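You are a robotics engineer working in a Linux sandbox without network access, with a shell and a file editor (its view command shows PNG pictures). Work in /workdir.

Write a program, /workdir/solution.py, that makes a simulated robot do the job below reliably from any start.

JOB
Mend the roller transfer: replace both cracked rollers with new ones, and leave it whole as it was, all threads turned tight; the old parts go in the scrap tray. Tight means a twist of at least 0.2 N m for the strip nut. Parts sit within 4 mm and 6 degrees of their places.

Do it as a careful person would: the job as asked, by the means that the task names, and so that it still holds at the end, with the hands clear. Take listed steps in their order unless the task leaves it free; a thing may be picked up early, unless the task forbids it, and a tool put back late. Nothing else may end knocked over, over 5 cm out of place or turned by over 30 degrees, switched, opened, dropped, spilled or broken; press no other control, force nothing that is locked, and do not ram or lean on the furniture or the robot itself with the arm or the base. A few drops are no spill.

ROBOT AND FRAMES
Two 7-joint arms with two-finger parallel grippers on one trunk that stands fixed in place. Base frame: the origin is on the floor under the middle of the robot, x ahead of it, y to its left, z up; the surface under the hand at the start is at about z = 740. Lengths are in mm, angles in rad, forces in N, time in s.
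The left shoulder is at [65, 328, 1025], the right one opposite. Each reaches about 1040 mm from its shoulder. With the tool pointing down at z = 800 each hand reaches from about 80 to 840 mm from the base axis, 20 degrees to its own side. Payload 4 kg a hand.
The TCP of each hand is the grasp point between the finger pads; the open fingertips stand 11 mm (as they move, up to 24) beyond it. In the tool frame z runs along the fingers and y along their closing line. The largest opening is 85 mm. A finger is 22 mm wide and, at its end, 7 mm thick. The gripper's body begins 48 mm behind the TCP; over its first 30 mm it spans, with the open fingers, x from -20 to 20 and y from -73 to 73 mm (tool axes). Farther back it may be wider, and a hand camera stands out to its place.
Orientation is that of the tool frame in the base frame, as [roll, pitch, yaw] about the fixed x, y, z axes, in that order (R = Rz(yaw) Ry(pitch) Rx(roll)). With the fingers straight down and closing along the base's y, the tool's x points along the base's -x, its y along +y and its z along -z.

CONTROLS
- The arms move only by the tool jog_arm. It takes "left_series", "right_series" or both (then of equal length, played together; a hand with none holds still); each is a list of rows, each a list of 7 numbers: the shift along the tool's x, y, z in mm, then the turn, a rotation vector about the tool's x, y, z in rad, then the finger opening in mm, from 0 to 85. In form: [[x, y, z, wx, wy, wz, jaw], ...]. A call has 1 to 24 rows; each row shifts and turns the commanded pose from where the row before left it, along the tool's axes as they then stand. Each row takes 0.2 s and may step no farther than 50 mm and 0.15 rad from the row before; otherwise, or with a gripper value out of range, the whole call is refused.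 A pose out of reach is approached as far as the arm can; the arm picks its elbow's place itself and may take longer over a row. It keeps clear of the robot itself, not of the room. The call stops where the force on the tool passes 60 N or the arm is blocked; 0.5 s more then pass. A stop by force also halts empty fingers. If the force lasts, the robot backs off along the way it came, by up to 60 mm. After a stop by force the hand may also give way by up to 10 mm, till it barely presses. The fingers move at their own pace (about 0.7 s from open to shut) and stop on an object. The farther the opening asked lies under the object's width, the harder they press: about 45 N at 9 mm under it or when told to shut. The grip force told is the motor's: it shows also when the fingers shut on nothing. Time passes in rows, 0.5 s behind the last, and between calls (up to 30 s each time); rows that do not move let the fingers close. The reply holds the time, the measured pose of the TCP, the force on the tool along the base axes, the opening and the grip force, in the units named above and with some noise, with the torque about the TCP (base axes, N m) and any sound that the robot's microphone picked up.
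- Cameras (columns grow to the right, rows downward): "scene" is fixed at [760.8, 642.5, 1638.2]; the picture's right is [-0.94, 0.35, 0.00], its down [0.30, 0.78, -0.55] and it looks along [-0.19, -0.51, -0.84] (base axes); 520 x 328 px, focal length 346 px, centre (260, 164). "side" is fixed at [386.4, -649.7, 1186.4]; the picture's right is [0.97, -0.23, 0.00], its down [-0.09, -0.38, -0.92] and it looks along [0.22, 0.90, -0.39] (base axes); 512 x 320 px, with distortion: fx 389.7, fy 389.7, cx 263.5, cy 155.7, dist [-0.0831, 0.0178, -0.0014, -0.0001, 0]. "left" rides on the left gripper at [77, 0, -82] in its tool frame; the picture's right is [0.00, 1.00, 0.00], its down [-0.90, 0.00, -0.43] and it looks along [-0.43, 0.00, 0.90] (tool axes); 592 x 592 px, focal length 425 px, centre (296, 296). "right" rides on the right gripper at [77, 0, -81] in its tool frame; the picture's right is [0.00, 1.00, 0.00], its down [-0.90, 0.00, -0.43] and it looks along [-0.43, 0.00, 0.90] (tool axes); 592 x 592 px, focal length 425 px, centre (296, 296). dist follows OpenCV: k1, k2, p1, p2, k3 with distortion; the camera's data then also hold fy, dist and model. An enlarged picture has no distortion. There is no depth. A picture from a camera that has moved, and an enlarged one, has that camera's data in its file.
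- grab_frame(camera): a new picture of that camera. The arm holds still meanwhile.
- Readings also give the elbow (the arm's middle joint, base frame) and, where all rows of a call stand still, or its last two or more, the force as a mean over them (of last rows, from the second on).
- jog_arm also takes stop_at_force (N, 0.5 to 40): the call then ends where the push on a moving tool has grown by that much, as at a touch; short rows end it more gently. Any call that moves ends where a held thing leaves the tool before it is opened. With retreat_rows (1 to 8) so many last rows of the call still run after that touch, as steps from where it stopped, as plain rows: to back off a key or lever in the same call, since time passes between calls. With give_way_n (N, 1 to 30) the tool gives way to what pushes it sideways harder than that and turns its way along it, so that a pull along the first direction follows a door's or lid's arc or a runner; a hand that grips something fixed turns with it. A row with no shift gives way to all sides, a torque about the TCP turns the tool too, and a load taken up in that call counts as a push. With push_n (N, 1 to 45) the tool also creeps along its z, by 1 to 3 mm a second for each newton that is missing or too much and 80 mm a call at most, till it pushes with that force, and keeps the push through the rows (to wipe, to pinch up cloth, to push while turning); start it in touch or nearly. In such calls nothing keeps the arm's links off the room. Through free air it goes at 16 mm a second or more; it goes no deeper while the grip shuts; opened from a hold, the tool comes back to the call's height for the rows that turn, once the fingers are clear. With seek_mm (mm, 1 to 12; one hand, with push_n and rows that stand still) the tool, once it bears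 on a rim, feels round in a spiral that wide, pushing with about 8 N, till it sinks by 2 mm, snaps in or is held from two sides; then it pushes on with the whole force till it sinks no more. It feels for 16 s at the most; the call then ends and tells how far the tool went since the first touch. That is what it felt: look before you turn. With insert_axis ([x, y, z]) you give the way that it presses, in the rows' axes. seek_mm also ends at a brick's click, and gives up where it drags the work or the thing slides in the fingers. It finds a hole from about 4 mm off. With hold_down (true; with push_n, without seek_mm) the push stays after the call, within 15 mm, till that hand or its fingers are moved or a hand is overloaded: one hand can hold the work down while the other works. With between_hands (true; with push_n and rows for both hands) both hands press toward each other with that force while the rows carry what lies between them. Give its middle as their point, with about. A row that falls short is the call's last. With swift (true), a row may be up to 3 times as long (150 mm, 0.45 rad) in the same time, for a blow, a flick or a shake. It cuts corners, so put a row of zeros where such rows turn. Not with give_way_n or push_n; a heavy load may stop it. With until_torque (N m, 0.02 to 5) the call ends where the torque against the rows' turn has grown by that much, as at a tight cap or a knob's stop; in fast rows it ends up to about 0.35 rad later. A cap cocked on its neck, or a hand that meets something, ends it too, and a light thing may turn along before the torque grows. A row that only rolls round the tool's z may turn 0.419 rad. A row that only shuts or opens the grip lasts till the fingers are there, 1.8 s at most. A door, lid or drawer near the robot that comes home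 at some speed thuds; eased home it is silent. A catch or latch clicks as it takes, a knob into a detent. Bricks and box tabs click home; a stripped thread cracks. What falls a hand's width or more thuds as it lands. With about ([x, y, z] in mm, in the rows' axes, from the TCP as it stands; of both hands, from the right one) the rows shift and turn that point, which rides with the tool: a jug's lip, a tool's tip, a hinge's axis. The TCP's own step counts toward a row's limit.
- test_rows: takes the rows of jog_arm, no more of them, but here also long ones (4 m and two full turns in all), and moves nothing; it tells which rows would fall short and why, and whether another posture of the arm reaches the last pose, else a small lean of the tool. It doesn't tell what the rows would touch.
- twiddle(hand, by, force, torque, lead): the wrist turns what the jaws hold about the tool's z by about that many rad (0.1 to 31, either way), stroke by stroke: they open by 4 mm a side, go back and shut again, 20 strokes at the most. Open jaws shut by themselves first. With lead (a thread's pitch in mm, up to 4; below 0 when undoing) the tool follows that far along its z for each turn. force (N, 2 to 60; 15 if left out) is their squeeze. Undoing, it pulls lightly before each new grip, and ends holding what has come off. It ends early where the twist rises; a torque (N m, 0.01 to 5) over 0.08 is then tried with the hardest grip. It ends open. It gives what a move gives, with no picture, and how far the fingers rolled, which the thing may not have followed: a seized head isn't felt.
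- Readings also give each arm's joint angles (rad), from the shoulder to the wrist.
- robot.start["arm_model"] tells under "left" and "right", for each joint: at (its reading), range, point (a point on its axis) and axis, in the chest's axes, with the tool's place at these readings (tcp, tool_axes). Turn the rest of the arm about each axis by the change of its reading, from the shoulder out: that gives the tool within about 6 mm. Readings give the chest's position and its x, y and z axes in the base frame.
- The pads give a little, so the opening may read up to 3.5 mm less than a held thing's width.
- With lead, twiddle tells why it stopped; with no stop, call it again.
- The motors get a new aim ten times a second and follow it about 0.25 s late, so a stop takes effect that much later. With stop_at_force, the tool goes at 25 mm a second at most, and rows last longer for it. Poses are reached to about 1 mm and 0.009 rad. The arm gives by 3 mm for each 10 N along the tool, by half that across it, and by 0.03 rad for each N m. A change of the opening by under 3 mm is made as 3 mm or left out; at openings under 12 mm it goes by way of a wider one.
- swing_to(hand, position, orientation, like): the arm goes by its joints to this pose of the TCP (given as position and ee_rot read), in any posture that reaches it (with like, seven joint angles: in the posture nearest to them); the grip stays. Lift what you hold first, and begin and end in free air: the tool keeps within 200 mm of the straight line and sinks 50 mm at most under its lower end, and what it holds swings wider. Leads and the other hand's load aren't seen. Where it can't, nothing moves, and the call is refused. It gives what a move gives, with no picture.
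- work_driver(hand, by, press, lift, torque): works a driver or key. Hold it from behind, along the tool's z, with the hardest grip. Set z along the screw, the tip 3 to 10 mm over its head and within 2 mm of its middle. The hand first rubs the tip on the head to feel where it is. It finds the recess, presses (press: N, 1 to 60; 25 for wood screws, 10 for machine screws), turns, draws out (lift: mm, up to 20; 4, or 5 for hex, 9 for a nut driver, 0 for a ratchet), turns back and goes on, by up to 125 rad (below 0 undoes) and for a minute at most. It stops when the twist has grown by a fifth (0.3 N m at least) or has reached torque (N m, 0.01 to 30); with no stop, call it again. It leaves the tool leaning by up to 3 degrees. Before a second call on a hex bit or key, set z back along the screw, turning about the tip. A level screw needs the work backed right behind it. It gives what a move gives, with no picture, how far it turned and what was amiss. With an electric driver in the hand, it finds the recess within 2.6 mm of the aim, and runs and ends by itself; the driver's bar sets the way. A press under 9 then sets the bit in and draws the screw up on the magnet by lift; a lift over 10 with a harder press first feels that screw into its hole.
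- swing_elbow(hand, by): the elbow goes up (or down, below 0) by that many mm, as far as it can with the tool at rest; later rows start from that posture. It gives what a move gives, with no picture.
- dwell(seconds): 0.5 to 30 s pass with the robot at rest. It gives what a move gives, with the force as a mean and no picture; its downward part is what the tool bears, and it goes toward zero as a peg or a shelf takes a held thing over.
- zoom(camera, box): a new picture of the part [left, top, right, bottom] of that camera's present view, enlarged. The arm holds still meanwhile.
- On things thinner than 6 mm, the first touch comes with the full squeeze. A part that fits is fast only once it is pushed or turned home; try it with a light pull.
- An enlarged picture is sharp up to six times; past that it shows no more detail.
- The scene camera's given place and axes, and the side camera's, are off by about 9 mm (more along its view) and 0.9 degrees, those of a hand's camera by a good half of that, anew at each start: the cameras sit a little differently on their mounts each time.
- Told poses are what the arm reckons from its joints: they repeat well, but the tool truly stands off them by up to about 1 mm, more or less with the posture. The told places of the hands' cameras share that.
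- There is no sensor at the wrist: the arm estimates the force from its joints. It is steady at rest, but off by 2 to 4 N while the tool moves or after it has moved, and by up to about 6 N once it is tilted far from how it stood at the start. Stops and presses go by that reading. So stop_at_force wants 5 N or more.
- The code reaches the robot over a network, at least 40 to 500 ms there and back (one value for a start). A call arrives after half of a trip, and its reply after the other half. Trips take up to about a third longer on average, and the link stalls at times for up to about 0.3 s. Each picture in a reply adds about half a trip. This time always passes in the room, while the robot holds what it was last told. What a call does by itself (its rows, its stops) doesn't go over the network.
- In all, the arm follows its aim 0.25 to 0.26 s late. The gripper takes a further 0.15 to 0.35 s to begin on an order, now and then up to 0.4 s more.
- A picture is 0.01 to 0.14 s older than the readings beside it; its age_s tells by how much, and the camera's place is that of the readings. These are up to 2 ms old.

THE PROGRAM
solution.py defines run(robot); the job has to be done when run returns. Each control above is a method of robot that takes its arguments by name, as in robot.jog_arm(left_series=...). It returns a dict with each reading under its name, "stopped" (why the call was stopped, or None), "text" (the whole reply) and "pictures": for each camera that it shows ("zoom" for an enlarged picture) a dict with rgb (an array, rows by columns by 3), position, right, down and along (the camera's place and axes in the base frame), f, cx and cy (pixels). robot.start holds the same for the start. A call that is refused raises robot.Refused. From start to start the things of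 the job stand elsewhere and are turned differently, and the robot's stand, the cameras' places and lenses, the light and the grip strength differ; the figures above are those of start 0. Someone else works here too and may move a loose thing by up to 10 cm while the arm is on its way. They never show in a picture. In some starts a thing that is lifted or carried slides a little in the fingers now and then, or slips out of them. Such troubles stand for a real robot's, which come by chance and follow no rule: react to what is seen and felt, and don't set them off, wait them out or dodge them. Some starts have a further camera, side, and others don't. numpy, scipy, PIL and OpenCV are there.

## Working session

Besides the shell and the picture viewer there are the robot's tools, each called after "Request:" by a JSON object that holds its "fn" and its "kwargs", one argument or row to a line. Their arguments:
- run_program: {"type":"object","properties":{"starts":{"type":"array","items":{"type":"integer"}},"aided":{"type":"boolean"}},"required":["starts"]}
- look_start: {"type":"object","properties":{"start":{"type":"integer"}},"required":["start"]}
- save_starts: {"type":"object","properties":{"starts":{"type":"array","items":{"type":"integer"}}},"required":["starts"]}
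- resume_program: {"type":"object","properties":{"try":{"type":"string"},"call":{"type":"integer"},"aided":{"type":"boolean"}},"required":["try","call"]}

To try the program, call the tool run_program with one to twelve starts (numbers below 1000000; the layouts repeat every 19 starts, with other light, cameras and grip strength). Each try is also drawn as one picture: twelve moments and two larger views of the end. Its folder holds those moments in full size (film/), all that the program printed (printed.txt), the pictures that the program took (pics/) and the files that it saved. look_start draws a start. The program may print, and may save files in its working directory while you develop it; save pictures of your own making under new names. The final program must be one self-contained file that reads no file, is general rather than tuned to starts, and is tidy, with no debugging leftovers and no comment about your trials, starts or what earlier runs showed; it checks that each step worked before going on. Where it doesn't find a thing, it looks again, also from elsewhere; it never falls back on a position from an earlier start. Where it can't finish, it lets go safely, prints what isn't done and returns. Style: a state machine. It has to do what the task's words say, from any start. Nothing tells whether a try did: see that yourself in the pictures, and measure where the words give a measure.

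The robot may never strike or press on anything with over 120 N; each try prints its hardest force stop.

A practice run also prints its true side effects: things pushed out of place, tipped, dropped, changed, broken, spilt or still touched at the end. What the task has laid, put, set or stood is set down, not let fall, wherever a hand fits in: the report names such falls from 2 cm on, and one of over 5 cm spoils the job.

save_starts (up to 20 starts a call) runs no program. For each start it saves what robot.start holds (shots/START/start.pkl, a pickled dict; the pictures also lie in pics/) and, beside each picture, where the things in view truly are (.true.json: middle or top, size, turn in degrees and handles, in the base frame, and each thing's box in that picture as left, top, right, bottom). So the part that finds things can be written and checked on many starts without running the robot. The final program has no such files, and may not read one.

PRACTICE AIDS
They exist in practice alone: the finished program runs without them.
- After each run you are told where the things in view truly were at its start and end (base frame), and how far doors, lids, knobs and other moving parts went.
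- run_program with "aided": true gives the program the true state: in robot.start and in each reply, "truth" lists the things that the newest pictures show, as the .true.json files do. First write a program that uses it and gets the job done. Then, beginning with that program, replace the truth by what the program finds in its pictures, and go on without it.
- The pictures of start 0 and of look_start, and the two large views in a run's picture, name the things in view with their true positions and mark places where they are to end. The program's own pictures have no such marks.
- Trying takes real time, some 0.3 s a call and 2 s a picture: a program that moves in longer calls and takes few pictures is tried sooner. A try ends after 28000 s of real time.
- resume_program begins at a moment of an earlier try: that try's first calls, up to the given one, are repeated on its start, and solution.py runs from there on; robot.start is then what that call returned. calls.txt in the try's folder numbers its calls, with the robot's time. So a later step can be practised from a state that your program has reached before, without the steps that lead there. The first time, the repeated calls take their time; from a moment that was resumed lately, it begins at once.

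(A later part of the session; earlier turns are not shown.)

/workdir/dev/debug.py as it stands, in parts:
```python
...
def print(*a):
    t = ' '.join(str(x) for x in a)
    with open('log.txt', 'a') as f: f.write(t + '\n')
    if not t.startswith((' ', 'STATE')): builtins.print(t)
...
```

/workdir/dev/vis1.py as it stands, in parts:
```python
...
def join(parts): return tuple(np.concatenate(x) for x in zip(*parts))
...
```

```bash
cd /workdir; cat src/d_parts.py
```

```text
# ---------------------------------------------------------------- the parts, and finding them in a view

# length: from its middle to its end; width: across the grip; opening: of the fingers round it;
# rest: its middle over what it lies on; tip: how far under its middle the fingertips should go.
Kind = namedtuple('Kind', 'name colour model length width opening rest tip')
NUT = Kind('nut', 'brass', nut_model, 13., 25., 38., 7.5, 4.)
STRIP = Kind('strip', 'green', strip_model, 145., 14., 28., 6., 4.)
ROLLER = Kind('white roller', 'white', roller_model, 60., 26., 37., 13., 6.)
CRACKED = Kind('cracked roller', 'brown', roller_model, 60., 26., 37., 13., 6.)


class Part:
    """A part and its seat in the transfer.

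    Its state is 'seated', 'tight' (a nut), 'held', 'lying' (off the transfer),
    'lost' (to be looked for), 'buried' (under the rollers) or 'scrapped'.
    """

    def __init__(self, kind, seat, state):
        self.kind, self.seat, self.state = kind, seat, state
        self.pose = None        # where it was last known to be
        self.felt_seat = None   # where its seat was felt to be as it came off
        self.bad_grips = []     # tool poses that did not get hold of it

    def __str__(self):
        return f'{self.kind.name} (x {self.seat.p[0]:+.0f}, y {self.seat.p[1]:+.0f})'

    @property
    def upright(self):
        return self.pose.R[2, 2] > (0.96 if self.kind is NUT else 0.995)

    @property
    def tipped(self):
        return self.kind is STRIP and abs(self.pose.R[2, 2]) < 0.5

    def misses(self, tool):
        """How often a grip like this one has failed."""
        alike = [8, 8, 8, 0.25, 0.25, 0.25]
        return sum(np.linalg.norm(bad.twist_to(tool) / alike) < 1 for bad in self.bad_grips)


def slide_to_height(view, pose, z):
    """The pose at another height that shows in the same place of the picture."""
    way = pose.p - view.camera.p
    return pose.moved(way * (z - pose.p[2]) / way[2])


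def spot_nuts(view, near, radius):
    """Where brass of a nut's size shows, as if it lay at a point's height; nuts that touch show apart."""
    plan = Plan(view, level(near), radius)
    brass = cv2.morphologyEx(plan.mask('brass').astype(np.uint8), cv2.MORPH_CLOSE, np.ones((5, 5)))
    brass = cv2.morphologyEx(brass, cv2.MORPH_OPEN, np.ones((3, 3)))
    _, blobs, stats, _ = cv2.connectedComponentsWithStats(brass)
    short = np.hypot(stats[:, cv2.CC_STAT_WIDTH], stats[:, cv2.CC_STAT_HEIGHT]) * Plan.CELL < 95
    share = cv2.GaussianBlur(short[blobs].astype(np.float32), (0, 0), 3.)
    peaks = plan.points[(share > 0.42) & (share == cv2.dilate(share, np.ones((9, 9))))]
    return [level(peak) for i, peak in enumerate(peaks) if all(spacing(peak, p) > 8 for p in peaks[:i])]


def spot_bars(view, kind, near, radius):
    """Where something of a strip's or a roller's colour and shape shows, as if it lay at a point's height."""
    inside = [(0, 0, kind.length - 2, 0.4 * kind.width)]
    beside = [(0, s * (kind.width / 2 + 10), kind.length, 3) for s in (1, -1)]
    beyond = [(s * (kind.length + 12), 0, 10, kind.width / 2 + 4) for s in (1, -1)]
    return Plan(view, level(near), radius).matches(kind.colour, inside, beside + beyond)


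def measure_nut(views, guess, table):
    """Fits a nut, whichever way up and however high it lies."""
    tilts = [(0, 0), (0, 0.26), (np.pi, 0), (np.pi, 0.26)]
    tilts += [(tilt, yaw) for tilt in (0.75, np.pi / 2, 2.4) for yaw in np.arange(12) * np.pi / 6]
    heights = [guess.p[2]] + [table + z for z in (12, 40, 64) if abs(table + z - guess.p[2]) > 10]
    guesses = [guess] + [slide_to_height(views[0], Pose(guess.p, rot(UP * yaw) @ rot([0, tilt, 0])), z)
                         for tilt, yaw in tilts for z in heights]
    sigma, bounds = [5, 5, 15, 0.3, 0.3, 0.3], (table + 4.5, table + 95)
    return best_fit(views, guesses, NUT.model, NUT.colour, sigma, 0.96, bounds)


def measure_bar(views, kind, guess, table):
    """Fits a strip or a roller that lies on the table or on something that stands there."""
    heights = [guess.p[2]] + [table + kind.rest + z for z in (0, 15, 32, 50)]
    guesses = [slide_to_height(views[0], level(guess.p, guess.yaw), z).nudged([0, 0, 0, 0, pitch, 0])
               for pitch in (0, 0.25, -0.25) for z in heights]
    sigma, bounds = [8, 8, 12, 1e-4, 0.1, 0.08], (table + kind.rest - 12, table + 88)
    found = best_fit(views, guesses, kind.model, kind.colour, sigma, 0.93, bounds)
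    if kind is STRIP and found.support < 0.85:
        guesses = [found.pose] + guesses[:2]
        tipped = best_fit(views, guesses, tipped_strip_model, kind.colour, sigma, 0.93, bounds)
        if tipped.support > found.support + 0.1:
            return Fit(tipped.pose.nudged([0, 0, 0, np.pi / 2, 0, 0]), tipped.support)
    return found


def measure_part(views, kind, guess, table):
    return measure_nut(views, guess, table) if kind is NUT else measure_bar(views, kind, guess, table)


def find_hole(view, strip):
    """Slides a strip along itself onto its middle hole, which may show only as a darker green."""
    sigma = [3, 0.3, 1e-4, 1e-4, 1e-4, 1e-4]
    fits = [fit([view], strip.nudged([x, 0, 0, 0, 0, 0]), hole_model, 'any', sigma, (6, 3, 2, 2))
            for x in range(-18, 19, 3)]
    return max(fits, key=lambda found: found.support)


def measure_held(view, kind, expected):
    """Fits a part between the fingers, where it may have slid or tilted."""
    slides = (0,) if kind is STRIP else (0, 4, -4, 9, -9)
    guesses = [expected.nudged([x, 0, z, 0, pitch, 0])
               for pitch, x, z in product((0, 0.15, -0.15), slides, (0, -4))]
    if kind is NUT:
        guesses = [pose.turned(yaw) for pose in guesses for yaw in (0, 0.26)]
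    sigma = [5, 0.7, 3, 1e-4, 0.1, 0.2 if kind is NUT else 0.01]
    found = best_fit([view], guesses, kind.model, kind.colour, sigma, good=0.85)
    return find_hole(view, found.pose) if kind is STRIP and found.support > 0.5 else found


def refine_held(view, kind, guess):
    """The same for a nut or a strip in an enlarged picture."""
    sigma = [2, 0.7, 2, 1e-4, 0.05, 0.1] if kind is NUT else [2, 0.7, 2, 1e-4, 1e-3, 1e-3]
    found = fit([view], guess, kind.model, kind.colour, sigma, (10, 6, 3, 2, 2))
    return find_hole(view, found.pose) if kind is STRIP else found


def spot_transfer(view, near):
    """Rough poses of the transfer, known by its two green strips."""
    top = STRIP_Z + STRIP.rest
    strips = [(x, 0, 6, 145) for x in (-STRIP_X, STRIP_X)]
    beside = [(x + aside, 0, 8, 145) for x in (-STRIP_X, STRIP_X) for aside in (-21, 21)]
    found = Plan(view, level(near + UP * top), 320).matches('green', strips, beside, least=0.3)
    return [pose.raised(-top) for pose in found]


def measure_transfer(view, guess):
    found = fit([view], guess, transfer_model, 'green', TRANSFER_SIGMA)
    return level(found.pose.p, wrap(found.pose.yaw, np.pi)) if found.support > 0.7 else None


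def white_balance(view, transfer):
    """The gains that turn the white rollers light grey; glare on them is not heeded."""
    back = [[x, 13 * np.sin(a), 13 * np.cos(a)] for x in range(-45, 46, 5) for a in np.linspace(-1, 1, 21)]
    rgb = view.colours(transfer.at([np.add(back, [0, y, ROLLER_Z]) for y in SLOTS_Y])) / view.gain
    white = rgb[np.argsort(np.median(rgb[..., 2], 1))[3:]].reshape(-1, 3)
    white = white[np.argsort(white.max(1))]
    tint = np.median(white[:max((white.max(1) < 244).sum(), 50)], 0)
    return 200 / np.percentile(white.mean(1), 85) * tint.mean() / tint


def spot_tray(view, near):
    round_it = [(0, y, 100, 8) for y in (-82, 82)] + [(x, 0, 8, 70) for x in (-112, 112)]
    found = Plan(view, level(near + UP * TRAY_RIM), 320).matches('red', [(0, 0, 98, 68)], round_it, least=0.3)
    return [pose.raised(-TRAY_RIM) for pose in found]


def measure_tray(view, guess):
    found = fit([view], guess, tray_model, 'red', TRAY_SIGMA)
    return level(found.pose.p, found.pose.yaw) if found.support > 0.6 else None


def shows_tray_at(view, pose):
    return fit([view], pose, tray_model, 'red', TRAY_SIGMA, (8, 4, 2, 2)).support > 0.6


def look_into_tray(view, tray):
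    """How many cracked rollers lie in the tray, and where another one has most room."""
    plan = Plan(view, tray.raised(TRAY_FLOOR + CRACKED.rest), 110)
    x, y, _ = np.moveaxis(plan.origin.local(plan.points), -1, 0)
    roller = plan.mask('wood') & (abs(x) < 97) & (abs(y) < 67)
    count = int(roller.sum() * Plan.CELL ** 2 / (2 * CRACKED.length * CRACKED.width) + 0.6)
    lane = min((-24, 24), key=lambda lane: (roller & (abs(x) < 60) & (abs(y - lane) < 28)).sum())
    return count, plan.origin @ level([0, lane, 0])


def slot_colour(view, seat):
    """'white' or 'wood' for the roller in a slot, None if it shows none."""
    points = seat.at([[x, y, 12] for x in range(-50, 51, 4) for y in (-4, 0, 4)])
    rgb = view.colours(points)[view.sees(points)]
    if len(rgb) <= 20:
        return None
    return next((name for name in ('white', 'wood') if is_colour(name, rgb).mean() > 0.5), None)


# ---------------------------------------------------------------- grips, and room for them

# frame: what counts as the part's pose while it is held; the part is laid down with this frame level.
Grip = namedtuple('Grip', 'tool opening frame')


def grasp(kind, lean):
    """The tool's pose in the axes of a part that it holds, the fingers clear of what the part lies on."""
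    axes = tool_axes(0, lean)
    tip = min(kind.tip, kind.rest - 2 - FINGER_HALF * abs(np.sin(lean)))
    return Pose(axes[:, 2] * (tip / np.cos(lean) - FINGER_REACH), axes)


def plain_grip(kind, pose, lean):
    return Grip(pose @ grasp(kind, lean), kind.opening, pose)


def ways_to_right_nut(pose):
    """Tool axes to take a nut with and to lay it down with, and a cost for the tilt that is left."""
    head, leans = pose.R[:, 2], np.arange(-0.4, 0.95, 0.1)
    for turn in np.arange(8) * np.pi / 4:
        for lean in (-0.4, 0, 0.3, 0.6, 0.9):
            axes = tool_axes(np.arctan2(head[1], head[0]) + turn, lean)
            costs = [np.arccos(np.clip(tool_axes(0, end)[2] @ axes.T @ head, -1, 1)) + 0.2 * abs(end - 0.2)
                     for end in leans]
            skew = abs(np.sin(2 * turn)) * np.hypot(*head[:2])
            yield axes, tool_axes(0, leans[np.argmin(costs)]), min(costs) + skew + 0.2 * abs(lean)


def ways_to_right_bar(pose, rolls):
    """The same for a strip or a roller."""
    along = rot(UP * pose.yaw) @ rot([0, -np.arcsin(pose.R[2, 0]), 0])
    for turn, roll, lean in product((0, np.pi), rolls, (0, 0.3, 0.6)):
        end = tool_axes(0, lean)
        yield along @ rot(UP * turn) @ rot([roll, 0, 0]) @ end, end, 0.4 * lean + abs(roll)


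def righting_grips(kind, pose):
    """Grips on a part however it lies, each with a cost."""
    middle = pose.at(UP * 2.5) if kind is NUT else pose.p
    rolls = [0] if kind is STRIP else [0, 0.3, -0.3]
    shares = [0, 0.3, -0.3, 0.55, -0.55] + ([0.82, -0.82] if kind in (ROLLER, CRACKED) else [])
    for axes, end, cost in ways_to_right_nut(pose) if kind is NUT else ways_to_right_bar(pose, rolls):
        along = rot(UP * tool_yaw(axes))[:, 0] if kind is NUT else pose.R[:, 0]
        deep = Pose(middle + axes[:, 2] * (kind.tip - FINGER_REACH), axes)
        for share, narrower in product(shares, (0, 6)):
            tool = deep.moved(along * share * kind.length)
            grip = Grip(tool, kind.opening - narrower, Pose(pose.p, axes @ end.T))
            yield grip, cost + 0.4 * abs(share) + 0.02 * narrower


@lru_cache
def hand_outline(width, opening):
    """Points under a hand whose fingers close from an opening to a width, in the tool's axes."""
    fingers = [(x, side * y, FINGER_REACH - behind)
               for behind, out, across in FINGER_SECTIONS for side in (1, -1)
               for x in np.linspace(-across, across, 7) for y in np.linspace(width / 2, opening / 2 + out, 4)]
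    camera = [(x, y, -80) for x in (67, 103) for y in (-18, 18)]
    return np.array(fingers + camera)


class Relief:
    """The heights of known things: each is a rectangle, padded all round by a radius."""

    def __init__(self, table):
        self.table, self.solids = table, []

    def add(self, pose, length, width, radius=2.):
        self.solids.append((level(pose.p, pose.yaw), pose.R[2, 0], np.array([length, width]), radius))

    def add_box(self, top, length, width):
        self.add(top.raised(-2), length, width)

    def add_part(self, part, padding=0.):
        if part.kind is STRIP:
            self.add(part.pose.raised(4), STRIP.length - 2, 5, 2 + padding)
        elif part.kind is NUT:
            self.add(level(part.pose.p), 5, 5, 8 + padding)
        else:
            self.add(part.pose, part.kind.length, 0, part.kind.rest + padding)

    def heights(self, points):
        tops = np.full(points.shape[:-1], self.table)
        for pose, slope, size, radius in self.solids:
            local = pose.local(points)[..., :2]
            rise = radius ** 2 - ((abs(local) - size).clip(0) ** 2).sum(-1)
            top = pose.p[2] + slope * local[..., 0] + np.sqrt(rise.clip(0))
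            tops = np.where(rise > 0, np.maximum(tops, top), tops)
        return tops

    def crowding(self, kind, pose):
        """How much stands round a part; what is near counts most."""
        size = np.array([kind.length, kind.width / 2])
        local = Plan.grid(kind.length + 35)[::2, ::2].reshape(-1, 3)
        gaps = np.linalg.norm((abs(local[:, :2]) - size).clip(0), axis=1)
        local, gaps = local[gaps < 35], gaps[gaps < 35]
        rises = self.heights(level(pose.p, pose.yaw).at(local)) - (pose.p[2] - kind.rest) - 2
        return float(np.sqrt(rises.clip(0)) @ np.exp(-gaps / 8))

    def shortfall(self, tool, width, opening):
        """How far over a pose a hand that comes down will meet something."""
        points = tool.at(hand_outline(width, opening))
        return max(0., float((self.heights(points) - points[:, 2]).max()))
```

Request:
{"fn": "run_program", "kwargs": {
  "starts": [76,77,78,79,80,81,82,83,84,85,86,87]
}}

```text
start 76: the program ran to its end; ended at 1157 s after 499 calls; force stops 0; side effects: none; picture: runs/029_start76/film.png
truly, at the start (base frame, mm): white roller middle [620.0, 260.0, 777.0], turned -90.0 degrees; white roller middle [650.0, -113.0, 765.0], turned -90.0 degrees; white roller middle [620.0, 172.0, 777.0], turned -90.0 degrees; white roller middle [620.0, 128.0, 777.0], turned -90.0 degrees; white roller middle [650.0, -166.0, 765.0], turned -90.0 degrees; white roller middle [620.0, 40.0, 777.0], turned -90.0 degrees; guide strip middle [551.0, 150.0, 792.0], turned -90.0 degrees; guide strip middle [689.0, 150.0, 792.0], turned -90.0 degrees; strip nut middle [551.0, 150.0, 805.0], turned -90.0 degrees; strip nut middle [689.0, 150.0, 805.0], turned -90.0 degrees; cracked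 roller middle [620.0, 216.0, 777.0], turned -90.0 degrees; cracked roller middle [620.0, 84.0, 777.0], turned -90.0 degrees; scrap tray top [551.0, 470.0, 744.0], turned -102.0 degrees; scrap tray middle [551.0, 470.0, 760.0], turned -102.0 degrees
truly, at the end (base frame, mm): white roller middle [620.0, 261.0, 777.0], turned -90.0 degrees; white roller middle [618.0, 85.0, 777.0], turned -90.0 degrees; white roller middle [620.0, 173.0, 777.0], turned -90.0 degrees; white roller middle [620.0, 129.0, 777.0], turned -90.0 degrees; white roller middle [620.0, 216.0, 777.0], turned -90.0 degrees; white roller middle [620.0, 41.0, 777.0], turned -90.0 degrees; guide strip middle [551.0, 150.0, 792.0], turned -90.0 degrees; guide strip middle [689.0, 150.0, 792.0], turned -90.0 degrees; strip nut middle [551.0, 150.0, 805.0], turned -125.0 degrees; strip nut middle [689.0, 150.0, 805.0], turned -120.0 degrees; cracked roller middle [545.0, 446.0, 757.0], turned -103.0 degrees; cracked roller middle [555.0, 492.0, 757.0], turned -102.0 degrees; scrap tray top [551.0, 470.0, 744.0], turned -102.0 degrees; scrap tray middle [551.0, 470.0, 760.0], turned -102.0 degrees
fetch: the fingers met something on their way to the strip
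The transfer is mended.

start 77: the program ran to its end; ended at 955 s after 410 calls; force stops 0; side effects: none; picture: runs/029_start77/film.png
truly, at the start (base frame, mm): white roller middle [620.0, 60.0, 777.0], turned -90.0 degrees; white roller middle [650.0, -314.0, 765.0], turned -90.0 degrees; white roller middle [620.0, -28.0, 777.0], turned -90.0 degrees; white roller middle [620.0, -72.0, 777.0], turned -90.0 degrees; white roller middle [650.0, -366.0, 765.0], turned -90.0 degrees; white roller middle [620.0, -160.0, 777.0], turned -90.0 degrees; guide strip middle [551.0, -50.0, 792.0], turned -90.0 degrees; guide strip middle [689.0, -50.0, 792.0], turned -90.0 degrees; strip nut middle [551.0, -50.0, 805.0], turned -90.0 degrees; strip nut middle [689.0, -50.0, 805.0], turned -90.0 degrees; cracked roller middle [620.0, 16.0, 777.0], turned -90.0 degrees; cracked roller middle [620.0, -116.0, 777.0], turned -90.0 degrees; scrap tray top [598.0, 259.0, 744.0], turned -67.0 degrees; scrap tray middle [598.0, 259.0, 760.0], turned -67.0 degrees
truly, at the end (base frame, mm): white roller middle [620.0, 60.0, 777.0], turned -90.0 degrees; white roller middle [619.0, -116.0, 777.0], turned -90.0 degrees; white roller middle [620.0, -28.0, 777.0], turned -90.0 degrees; white roller middle [620.0, -72.0, 777.0], turned -90.0 degrees; white roller middle [619.0, 16.0, 777.0], turned -90.0 degrees; white roller middle [620.0, -160.0, 777.0], turned -90.0 degrees; guide strip middle [551.0, -50.0, 792.0], turned -90.0 degrees; guide strip middle [688.0, -50.0, 792.0], turned -90.0 degrees; strip nut middle [551.0, -50.0, 805.0], turned -31.0 degrees; strip nut middle [689.0, -50.0, 805.0], turned -126.0 degrees; cracked roller middle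 [608.0, 236.0, 757.0], turned -67.0 degrees; cracked roller middle [590.0, 281.0, 757.0], turned -67.0 degrees; scrap tray top [598.0, 259.0, 744.0], turned -67.0 degrees; scrap tray middle [598.0, 259.0, 760.0], turned -67.0 degrees
The transfer is mended.

start 78: the program ran to its end; ended at 964 s after 433 calls; force stops 0; side effects: none; picture: runs/029_start78/film.png
truly, at the start (base frame, mm): white roller middle [570.0, 160.0, 777.0], turned -90.0 degrees; white roller middle [600.0, -213.0, 765.0], turned -90.0 degrees; white roller middle [570.0, 72.0, 777.0], turned -90.0 degrees; white roller middle [570.0, 28.0, 777.0], turned -90.0 degrees; white roller middle [600.0, -266.0, 765.0], turned -90.0 degrees; white roller middle [570.0, -60.0, 777.0], turned -90.0 degrees; guide strip middle [501.0, 50.0, 792.0], turned -90.0 degrees; guide strip middle [639.0, 50.0, 792.0], turned -90.0 degrees; strip nut middle [501.0, 50.0, 805.0], turned -90.0 degrees; strip nut middle [639.0, 50.0, 805.0], turned -90.0 degrees; cracked roller middle [570.0, 116.0, 777.0], turned -90.0 degrees; cracked roller middle [570.0, -16.0, 777.0], turned -90.0 degrees; scrap tray top [511.0, 361.0, 744.0], turned -60.0 degrees; scrap tray middle [511.0, 361.0, 760.0], turned -60.0 degrees
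truly, at the end (base frame, mm): white roller middle [570.0, 160.0, 777.0], turned -90.0 degrees; white roller middle [570.0, -16.0, 777.0], turned -90.0 degrees; white roller middle [570.0, 72.0, 777.0], turned -90.0 degrees; white roller middle [570.0, 28.0, 777.0], turned -90.0 degrees; white roller middle [570.0, 116.0, 777.0], turned -90.0 degrees; white roller middle [570.0, -59.0, 777.0], turned -90.0 degrees; guide strip middle [501.0, 50.0, 792.0], turned -90.0 degrees; guide strip middle [640.0, 50.0, 792.0], turned -90.0 degrees; strip nut middle [501.0, 50.0, 805.0], turned 132.0 degrees; strip nut middle [639.0, 50.0, 805.0], turned 48.0 degrees; cracked roller middle [524.0, 340.0, 757.0], turned -60.0 degrees; cracked roller middle [496.0, 382.0, 757.0], turned -60.0 degrees; scrap tray top [511.0, 361.0, 744.0], turned -60.0 degrees; scrap tray middle [511.0, 361.0, 760.0], turned -60.0 degrees
The transfer is mended.

start 79: the program ran to its end; ended at 1167 s after 488 calls; force stops 0; side effects: none; picture: runs/029_start79/film.png
truly, at the start (base frame, mm): white roller middle [670.0, 110.0, 777.0], turned -90.0 degrees; white roller middle [700.0, -264.0, 765.0], turned -90.0 degrees; white roller middle [670.0, 22.0, 777.0], turned -90.0 degrees; white roller middle [670.0, -22.0, 777.0], turned -90.0 degrees; white roller middle [700.0, -316.0, 765.0], turned -90.0 degrees; white roller middle [670.0, -110.0, 777.0], turned -90.0 degrees; guide strip middle [601.0, 0.0, 792.0], turned -90.0 degrees; guide strip middle [739.0, 0.0, 792.0], turned -90.0 degrees; strip nut middle [601.0, 0.0, 805.0], turned -90.0 degrees; strip nut middle [739.0, 0.0, 805.0], turned -90.0 degrees; cracked roller middle [670.0, 66.0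, 777.0], turned -90.0 degrees; cracked roller middle [670.0, -66.0, 777.0], turned -90.0 degrees; scrap tray top [640.0, 337.0, 744.0], turned -101.0 degrees; scrap tray middle [640.0, 337.0, 760.0], turned -101.0 degrees
truly, at the end (base frame, mm): white roller middle [670.0, 110.0, 777.0], turned -90.0 degrees; white roller middle [669.0, -66.0, 777.0], turned -90.0 degrees; white roller middle [670.0, 22.0, 777.0], turned -90.0 degrees; white roller middle [670.0, -22.0, 777.0], turned -90.0 degrees; white roller middle [669.0, 66.0, 777.0], turned -90.0 degrees; white roller middle [670.0, -110.0, 777.0], turned -90.0 degrees; guide strip middle [601.0, 1.0, 792.0], turned -90.0 degrees; guide strip middle [739.0, 0.0, 792.0], turned -90.0 degrees; strip nut middle [601.0, 0.0, 805.0], turned -28.0 degrees; strip nut middle [739.0, 0.0, 805.0], turned -122.0 degrees; cracked roller middle [636.0, 314.0, 757.0], turned -101.0 degrees; cracked roller middle [648.0, 363.0, 757.0], turned -101.0 degrees; scrap tray top [640.0, 337.0, 744.0], turned -101.0 degrees; scrap tray middle [640.0, 337.0, 760.0], turned -101.0 degrees
The transfer is mended.

start 80: the program ran to its end; ended at 1130 s after 475 calls; force stops 0; side effects: none; picture: runs/029_start80/film.png
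truly, at the start (base frame, mm): white roller middle [570.0, 160.0, 777.0], turned -90.0 degrees; white roller middle [600.0, -213.0, 765.0], turned -90.0 degrees; white roller middle [570.0, 72.0, 777.0], turned -90.0 degrees; white roller middle [570.0, 28.0, 777.0], turned -90.0 degrees; white roller middle [600.0, -266.0, 765.0], turned -90.0 degrees; white roller middle [570.0, -60.0, 777.0], turned -90.0 degrees; guide strip middle [501.0, 50.0, 792.0], turned -90.0 degrees; guide strip middle [639.0, 50.0, 792.0], turned -90.0 degrees; strip nut middle [501.0, 50.0, 805.0], turned -90.0 degrees; strip nut middle [639.0, 50.0, 805.0], turned -90.0 degrees; cracked roller middle [570.0, 116.0, 777.0], turned -90.0 degrees; cracked roller middle [570.0, -16.0, 777.0], turned -90.0 degrees; scrap tray top [542.0, 356.0, 744.0], turned -71.0 degrees; scrap tray middle [542.0, 356.0, 760.0], turned -71.0 degrees
truly, at the end (base frame, mm): white roller middle [570.0, 160.0, 777.0], turned -90.0 degrees; white roller middle [569.0, -16.0, 777.0], turned -90.0 degrees; white roller middle [570.0, 73.0, 777.0], turned -90.0 degrees; white roller middle [570.0, 28.0, 777.0], turned -90.0 degrees; white roller middle [569.0, 117.0, 777.0], turned -90.0 degrees; white roller middle [570.0, -60.0, 777.0], turned -90.0 degrees; guide strip middle [502.0, 50.0, 792.0], turned -90.0 degrees; guide strip middle [640.0, 50.0, 792.0], turned -90.0 degrees; strip nut middle [501.0, 50.0, 805.0], turned 132.0 degrees; strip nut middle [639.0, 50.0, 805.0], turned 48.0 degrees; cracked roller middle [550.0, 331.0, 757.0], turned -71.0 degrees; cracked roller middle [534.0, 380.0, 757.0], turned -71.0 degrees; scrap tray top [542.0, 356.0, 744.0], turned -71.0 degrees; scrap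 tray middle [542.0, 356.0, 760.0], turned -71.0 degrees
fetch: the nut (x +69, y +0) has slipped out of the fingers
The transfer is mended.

start 81: the program ran to its end; ended at 1044 s after 454 calls; force stops 0; side effects: none; picture: runs/029_start81/film.png
truly, at the start (base frame, mm): white roller middle [620.0, 110.0, 777.0], turned -90.0 degrees; white roller middle [650.0, -263.0, 765.0], turned -90.0 degrees; white roller middle [620.0, 22.0, 777.0], turned -90.0 degrees; white roller middle [620.0, -22.0, 777.0], turned -90.0 degrees; white roller middle [650.0, -316.0, 765.0], turned -90.0 degrees; white roller middle [620.0, -110.0, 777.0], turned -90.0 degrees; guide strip middle [551.0, 0.0, 792.0], turned -90.0 degrees; guide strip middle [689.0, 0.0, 792.0], turned -90.0 degrees; strip nut middle [551.0, 0.0, 805.0], turned -90.0 degrees; strip nut middle [689.0, 0.0, 805.0], turned -90.0 degrees; cracked roller middle [620.0, 66.0, 777.0], turned -90.0 degrees; cracked roller middle [620.0, -66.0, 777.0], turned -90.0 degrees; scrap tray top [535.0, 282.0, 744.0], turned -54.0 degrees; scrap tray middle [535.0, 282.0, 760.0], turned -54.0 degrees
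truly, at the end (base frame, mm): white roller middle [620.0, 111.0, 777.0], turned -90.0 degrees; white roller middle [620.0, -66.0, 777.0], turned -90.0 degrees; white roller middle [620.0, 22.0, 777.0], turned -90.0 degrees; white roller middle [620.0, -21.0, 777.0], turned -90.0 degrees; white roller middle [619.0, 67.0, 777.0], turned -90.0 degrees; white roller middle [620.0, -110.0, 777.0], turned -90.0 degrees; guide strip middle [551.0, 0.0, 792.0], turned -90.0 degrees; guide strip middle [689.0, 0.0, 792.0], turned -90.0 degrees; strip nut middle [551.0, 0.0, 805.0], turned 133.0 degrees; strip nut middle [689.0, 0.0, 805.0], turned 162.0 degrees; cracked roller middle [550.0, 262.0, 757.0], turned -55.0 degrees; cracked roller middle [521.0, 301.0, 757.0], turned -55.0 degrees; scrap tray top [535.0, 282.0, 744.0], turned -54.0 degrees; scrap tray middle [535.0, 282.0, 760.0], turned -54.0 degrees
fetch: the fingers met something on their way to the strip
fetch: the nut (x -69, y +0) has slipped out of the fingers
The transfer is mended.

start 82: the program ran to its end; ended at 954 s after 410 calls; force stops 0; side effects: none; picture: runs/029_start82/film.png
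truly, at the start (base frame, mm): white roller middle [570.0, 60.0, 777.0], turned -90.0 degrees; white roller middle [600.0, -313.0, 765.0], turned -90.0 degrees; white roller middle [570.0, -28.0, 777.0], turned -90.0 degrees; white roller middle [570.0, -72.0, 777.0], turned -90.0 degrees; white roller middle [600.0, -366.0, 765.0], turned -90.0 degrees; white roller middle [570.0, -160.0, 777.0], turned -90.0 degrees; guide strip middle [501.0, -50.0, 792.0], turned -90.0 degrees; guide strip middle [639.0, -50.0, 792.0], turned -90.0 degrees; strip nut middle [501.0, -50.0, 805.0], turned -90.0 degrees; strip nut middle [639.0, -50.0, 805.0], turned -90.0 degrees; cracked roller middle [570.0, 16.0, 777.0], turned -90.0 degrees; cracked roller middle [570.0, -116.0, 777.0], turned -90.0 degrees; scrap tray top [498.0, 286.0, 744.0], turned -122.0 degrees; scrap tray middle [498.0, 286.0, 760.0], turned -122.0 degrees; leaflet middle [914.0, -168.0, 873.0], turned -80.0 degrees
truly, at the end (base frame, mm): white roller middle [570.0, 60.0, 777.0], turned -90.0 degrees; white roller middle [570.0, -115.0, 777.0], turned -90.0 degrees; white roller middle [570.0, -27.0, 777.0], turned -90.0 degrees; white roller middle [570.0, -71.0, 777.0], turned -90.0 degrees; white roller middle [570.0, 17.0, 777.0], turned -90.0 degrees; white roller middle [570.0, -160.0, 777.0], turned -90.0 degrees; guide strip middle [500.0, -49.0, 792.0], turned -90.0 degrees; guide strip middle [639.0, -50.0, 792.0], turned -90.0 degrees; strip nut middle [501.0, -50.0, 805.0], turned -29.0 degrees; strip nut middle [639.0, -50.0, 805.0], turned -125.0 degrees; cracked roller middle [485.0, 263.0, 757.0], turned -122.0 degrees; cracked roller middle [510.0, 305.0, 757.0], turned -122.0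 degrees; scrap tray top [498.0, 286.0, 744.0], turned -122.0 degrees; scrap tray middle [498.0, 286.0, 760.0], turned -122.0 degrees
The transfer is mended.

start 83: the program ran to its end; ended at 983 s after 462 calls; force stops 0; side effects: none; picture: runs/029_start83/film.png
truly, at the start (base frame, mm): white roller middle [620.0, 210.0, 777.0], turned -90.0 degrees; white roller middle [650.0, -163.0, 765.0], turned -90.0 degrees; white roller middle [620.0, 122.0, 777.0], turned -90.0 degrees; white roller middle [620.0, 78.0, 777.0], turned -90.0 degrees; white roller middle [650.0, -216.0, 765.0], turned -90.0 degrees; white roller middle [620.0, -10.0, 777.0], turned -90.0 degrees; guide strip middle [551.0, 100.0, 792.0], turned -90.0 degrees; guide strip middle [689.0, 100.0, 792.0], turned -90.0 degrees; strip nut middle [551.0, 100.0, 805.0], turned -90.0 degrees; strip nut middle [689.0, 100.0, 805.0], turned -90.0 degrees; cracked roller middle [620.0, 166.0, 777.0], turned -90.0 degrees; cracked roller middle [620.0, 34.0, 777.0], turned -90.0 degrees; scrap tray top [688.0, 402.0, 744.0], turned -85.0 degrees
truly, at the end (base frame, mm): white roller middle [620.0, 210.0, 777.0], turned -90.0 degrees; white roller middle [619.0, 35.0, 777.0], turned -90.0 degrees; white roller middle [620.0, 122.0, 777.0], turned -90.0 degrees; white roller middle [620.0, 79.0, 777.0], turned -90.0 degrees; white roller middle [619.0, 167.0, 777.0], turned -90.0 degrees; white roller middle [620.0, -10.0, 777.0], turned -90.0 degrees; guide strip middle [551.0, 100.0, 792.0], turned -90.0 degrees; guide strip middle [689.0, 100.0, 792.0], turned -90.0 degrees; strip nut middle [551.0, 100.0, 805.0], turned 139.0 degrees; strip nut middle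 [689.0, 100.0, 805.0], turned -124.0 degrees; cracked roller middle [691.0, 378.0, 757.0], turned -85.0 degrees; cracked roller middle [686.0, 425.0, 757.0], turned -85.0 degrees; scrap tray top [688.0, 402.0, 744.0], turned -85.0 degrees; scrap tray middle [688.0, 402.0, 760.0], turned -85.0 degrees
The transfer is mended.

start 84: the program ran to its end; ended at 1040 s after 472 calls; force stops 0; side effects: none; picture: runs/029_start84/film.png
truly, at the start (base frame, mm): white roller middle [570.0, 160.0, 777.0], turned -90.0 degrees; white roller middle [600.0, -213.0, 765.0], turned -90.0 degrees; white roller middle [570.0, 72.0, 777.0], turned -90.0 degrees; white roller middle [570.0, 28.0, 777.0], turned -90.0 degrees; white roller middle [600.0, -266.0, 765.0], turned -90.0 degrees; white roller middle [570.0, -60.0, 777.0], turned -90.0 degrees; guide strip middle [501.0, 50.0, 792.0], turned -90.0 degrees; guide strip middle [639.0, 50.0, 792.0], turned -90.0 degrees; strip nut middle [501.0, 50.0, 805.0], turned -90.0 degrees; strip nut middle [639.0, 50.0, 805.0], turned -90.0 degrees; cracked roller middle [570.0, 116.0, 777.0], turned -90.0 degrees; cracked roller middle [570.0, -16.0, 777.0], turned -90.0 degrees; scrap tray top [478.0, 300.0, 744.0], turned -79.0 degrees; scrap tray middle [478.0, 300.0, 760.0], turned -79.0 degrees
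truly, at the end (base frame, mm): white roller middle [570.0, 160.0, 777.0], turned -90.0 degrees; white roller middle [569.0, -15.0, 777.0], turned -90.0 degrees; white roller middle [570.0, 72.0, 777.0], turned -90.0 degrees; white roller middle [570.0, 28.0, 777.0], turned -90.0 degrees; white roller middle [569.0, 116.0, 777.0], turned -90.0 degrees; white roller middle [570.0, -60.0, 777.0], turned -90.0 degrees; guide strip middle [500.0, 50.0, 792.0], turned -90.0 degrees; guide strip middle [639.0, 51.0, 792.0], turned -90.0 degrees; strip nut middle [501.0, 50.0, 805.0], turned 129.0 degrees; strip nut middle [639.0, 50.0, 805.0], turned 46.0 degrees; cracked roller middle [483.0, 274.0, 757.0], turned -79.0 degrees; cracked roller middle [472.0, 321.0, 757.0], turned -79.0 degrees; scrap tray top [478.0, 300.0, 744.0], turned -79.0 degrees; scrap tray middle [478.0, 300.0, 760.0], turned -79.0 degrees
take_out: the strip (x +69, y +0) has slipped out of the fingers
The transfer is mended.

start 85: the program ran to its end; ended at 1287 s after 563 calls; force stops 0; side effects: none; picture: runs/029_start85/film.png
truly, at the start (base frame, mm): white roller middle [570.0, 260.0, 777.0], turned -90.0 degrees; white roller middle [600.0, -114.0, 765.0], turned -90.0 degrees; white roller middle [570.0, 172.0, 777.0], turned -90.0 degrees; white roller middle [570.0, 128.0, 777.0], turned -90.0 degrees; white roller middle [600.0, -166.0, 765.0], turned -90.0 degrees; white roller middle [570.0, 40.0, 777.0], turned -90.0 degrees; guide strip middle [501.0, 150.0, 792.0], turned -90.0 degrees; guide strip middle [639.0, 150.0, 792.0], turned -90.0 degrees; strip nut middle [501.0, 150.0, 805.0], turned -90.0 degrees; strip nut middle [639.0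, 150.0, 805.0], turned -90.0 degrees; cracked roller middle [570.0, 216.0, 777.0], turned -90.0 degrees; cracked roller middle [570.0, 84.0, 777.0], turned -90.0 degrees; scrap tray top [570.0, 470.0, 744.0], turned -71.0 degrees; scrap tray middle [570.0, 470.0, 760.0], turned -71.0 degrees; leaflet middle [856.0, 166.0, 873.0], turned -90.0 degrees
truly, at the end (base frame, mm): white roller middle [570.0, 260.0, 777.0], turned -90.0 degrees; white roller middle [569.0, 84.0, 777.0], turned -90.0 degrees; white roller middle [569.0, 172.0, 777.0], turned -90.0 degrees; white roller middle [569.0, 128.0, 777.0], turned -90.0 degrees; white roller middle [569.0, 216.0, 777.0], turned -90.0 degrees; white roller middle [570.0, 40.0, 777.0], turned -90.0 degrees; guide strip middle [501.0, 150.0, 792.0], turned -90.0 degrees; guide strip middle [639.0, 150.0, 792.0], turned -90.0 degrees; strip nut middle [501.0, 150.0, 805.0], turned 144.0 degrees; strip nut middle [639.0, 150.0, 805.0], turned 57.0 degrees; cracked roller middle [579.0, 446.0, 757.0], turned -71.0 degrees; cracked roller middle [562.0, 491.0, 757.0], turned -71.0 degrees; scrap tray top [570.0, 470.0, 744.0], turned -71.0 degrees; scrap tray middle [570.0, 470.0, 760.0], turned -71.0 degrees
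park: the nut (x +69, y +0) has slipped out of the fingers
The transfer is mended.

start 86: the program ran to its end; ended at 1072 s after 418 calls; force stops 0; side effects: none; picture: runs/029_start86/film.png
truly, at the start (base frame, mm): white roller middle [570.0, 110.0, 777.0], turned -90.0 degrees; white roller middle [600.0, -263.0, 765.0], turned -90.0 degrees; white roller middle [570.0, 22.0, 777.0], turned -90.0 degrees; white roller middle [570.0, -22.0, 777.0], turned -90.0 degrees; white roller middle [600.0, -316.0, 765.0], turned -90.0 degrees; white roller middle [570.0, -110.0, 777.0], turned -90.0 degrees; guide strip middle [501.0, 0.0, 792.0], turned -90.0 degrees; guide strip middle [639.0, 0.0, 792.0], turned -90.0 degrees; strip nut middle [501.0, 0.0, 805.0], turned -90.0 degrees; strip nut middle [639.0, 0.0, 805.0], turned -90.0 degrees; cracked roller middle [570.0, 66.0, 777.0], turned -90.0 degrees; cracked roller middle [570.0, -66.0, 777.0], turned -90.0 degrees; scrap tray top [621.0, 310.0, 744.0], turned -61.0 degrees; scrap tray middle [621.0, 310.0, 760.0], turned -61.0 degrees
truly, at the end (base frame, mm): white roller middle [570.0, 110.0, 777.0], turned -90.0 degrees; white roller middle [569.0, -65.0, 777.0], turned -90.0 degrees; white roller middle [570.0, 22.0, 777.0], turned -90.0 degrees; white roller middle [570.0, -22.0, 777.0], turned -90.0 degrees; white roller middle [569.0, 66.0, 777.0], turned -90.0 degrees; white roller middle [570.0, -110.0, 777.0], turned -90.0 degrees; guide strip middle [501.0, 0.0, 792.0], turned -90.0 degrees; guide strip middle [639.0, 0.0, 792.0], turned -90.0 degrees; strip nut middle [501.0, 0.0, 805.0], turned 67.0 degrees; strip nut middle [639.0, 0.0, 805.0], turned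 45.0 degrees; cracked roller middle [635.0, 289.0, 757.0], turned -61.0 degrees; cracked roller middle [607.0, 331.0, 757.0], turned -60.0 degrees; scrap tray top [621.0, 310.0, 744.0], turned -61.0 degrees; scrap tray middle [621.0, 310.0, 760.0], turned -61.0 degrees
park: the nut (x -69, y +0) has slipped out of the fingers
The transfer is mended.

start 87: the program ran to its end; ended at 1177 s after 555 calls; force stops 0; side effects: none; picture: runs/029_start87/film.png
truly, at the start (base frame, mm): white roller middle [670.0, 210.0, 777.0], turned -90.0 degrees; white roller middle [700.0, -164.0, 765.0], turned -90.0 degrees; white roller middle [670.0, 122.0, 777.0], turned -90.0 degrees; white roller middle [670.0, 78.0, 777.0], turned -90.0 degrees; white roller middle [700.0, -216.0, 765.0], turned -90.0 degrees; white roller middle [670.0, -10.0, 777.0], turned -90.0 degrees; guide strip middle [601.0, 100.0, 792.0], turned -90.0 degrees; guide strip middle [739.0, 100.0, 792.0], turned -90.0 degrees; strip nut middle [601.0, 100.0, 805.0], turned -90.0 degrees; strip nut middle [739.0, 100.0, 805.0], turned -90.0 degrees; cracked roller middle [670.0, 166.0, 777.0], turned -90.0 degrees; cracked roller middle [670.0, 34.0, 777.0], turned -90.0 degrees; scrap tray top [652.0, 409.0, 744.0], turned -94.0 degrees; scrap tray middle [652.0, 409.0, 760.0], turned -94.0 degrees
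truly, at the end (base frame, mm): white roller middle [670.0, 210.0, 777.0], turned -90.0 degrees; white roller middle [669.0, 34.0, 777.0], turned -90.0 degrees; white roller middle [670.0, 122.0, 777.0], turned -90.0 degrees; white roller middle [670.0, 78.0, 777.0], turned -90.0 degrees; white roller middle [671.0, 166.0, 777.0], turned -90.0 degrees; white roller middle [670.0, -10.0, 777.0], turned -90.0 degrees; guide strip middle [602.0, 100.0, 792.0], turned -90.0 degrees; guide strip middle [739.0, 100.0, 792.0], turned -90.0 degrees; strip nut middle [601.0, 100.0, 805.0], turned 143.0 degrees; strip nut middle [739.0, 100.0, 805.0], turned 3.0 degrees; cracked roller middle [650.0, 385.0, 757.0], turned -93.0 degrees; cracked roller middle [655.0, 430.0, 757.0], turned -94.0 degrees; scrap tray top [652.0, 409.0, 744.0], turned -94.0 degrees; scrap tray middle [652.0, 409.0, 760.0], turned -94.0 degrees
insert: the strip (x -69, y +0) has slipped out of the fingers
fetch: the fingers did not get hold of the strip
park: the strip (x -69, y +0) has slipped out of the fingers
The transfer is mended.
```

```bash
cd /workdir; cat dev/bycall.py; ls runs/029_start76/pics | wc -l; python3 - <<'E'
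import glob,json,os
for s in (76,81,87):
    d=f'runs/029_start{s}'
    calls=[l.split() for l in open(d+'/calls.txt')]
    print(s, ' '.join(f"{c[0]}:{c[1].split('.')[0]}{c[3][0]}" for c in calls if len(c)>3 and c[3] in('grab_frame','zoom') and float(c[1])>480))
E
```

```text
import sys,glob,json,cv2,numpy as np
def pics(run):
    calls=[int(l.split()[0]) for l in open(f'/workdir/runs/{run}/calls.txt') if l.split()[3] in('grab_frame','zoom')]
    files=sorted((f for f in glob.glob(f'/workdir/runs/{run}/pics/*.png') if not f.split('/')[-1].startswith('000')),key=lambda f:int(f.split('/')[-1].split('_')[0]))
    assert len(calls)==len(files),(len(calls),len(files))
    return dict(zip(calls,files))
if __name__=='__main__':
    cols,size=int(sys.argv[1]),int(sys.argv[2]); ims=[]
    for a in sys.argv[3:]:
        run,ns=a.split(':'); P=pics(run)
        for n in ns.split(','):
            im=cv2.resize(cv2.imread(P[int(n)]),(size,size),interpolation=cv2.INTER_AREA)
            cv2.putText(im,f'{run[-2:]} #{n}',(4,16),0,0.5,(0,255,255),1); ims.append(im)
    while len(ims)%cols: ims.append(np.zeros_like(ims[0]))
    cv2.imwrite('/workdir/v/t.png',np.vstack([np.hstack(ims[i:i+cols]) for i in range(0,len(ims),cols)]))
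188
76 177:481g 183:498g 189:509g 192:517g 194:520g 200:535g 210:551g 212:553g 214:556g 216:558g 222:572g 232:586g 234:589g 238:599g 240:601g 247:618g 249:622g 251:624g 253:626g 255:629g 257:631g 263:644g 264:645z 274:660g 276:663g 278:665g 280:667g 286:680g 287:681z 293:690g 294:691z 300:697g 301:698z 311:713g 313:715g 315:719g 316:719z 322:734g 323:734z 431:958g 432:958z 435:963g 436:964z 444:987g 445:988z 494:1144g 495:1145z 498:1153g
81 194:488g 200:499g 203:505g 205:508g 211:522g 219:533g 221:535g 223:537g 225:540g 231:553g 241:564g 243:567g 247:576g 249:578g 255:591g 256:591z 266:603g 268:605g 270:608g 272:610g 279:624g 281:628g 283:629g 285:631g 287:633g 293:645g 294:645z 304:657g 306:659g 308:662g 309:662z 315:674g 316:674z 375:849g 376:849z 378:853g 379:853z 388:870g 389:871z 391:872g 392:872z 398:885g 399:885z 450:1037g 451:1037z 453:1039g
87 199:495g 205:506g 208:513g 210:515g 216:529g 226:541g 228:543g 230:545g 232:547g 238:560g 248:572g 250:574g 254:582g 256:584g 262:597g 263:597z 273:609g 275:612g 277:613g 279:615g 288:630g 290:633g 292:635g 294:637g 296:639g 304:656g 306:660g 308:661g 310:663g 312:665g 314:669g 324:690g 326:692g 328:694g 330:696g 332:700g 344:726g 346:727g 354:747g 355:748z 365:760g 367:762g 369:765g 370:765z 376:777g 377:777z 487:996g 488:997z 490:999g 491:999z 499:1021g 500:1021z 551:1170g 552:1170z 554:1172g
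```

View /workdir/runs/029_start87/film.png

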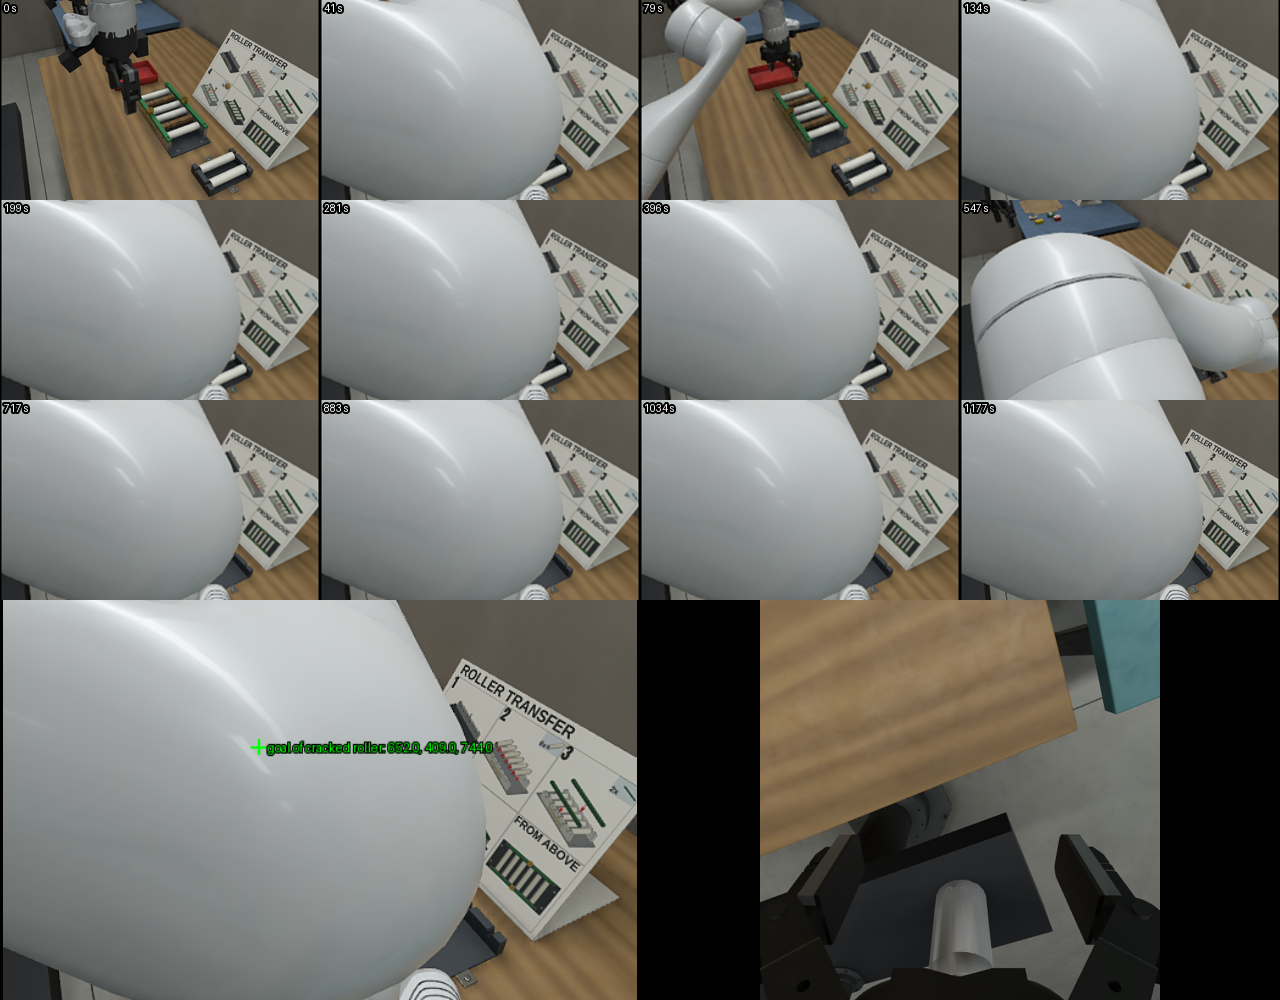

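```bash
cd /workdir; python3 dev/bycall.py 6 260 029_start76:240,247,249,251,255,257 029_start81:270,272,279,281,283,287 029_start87:279,288,292,296,304,314,324,328,332,344,367,554
```

```text
(no output)
```

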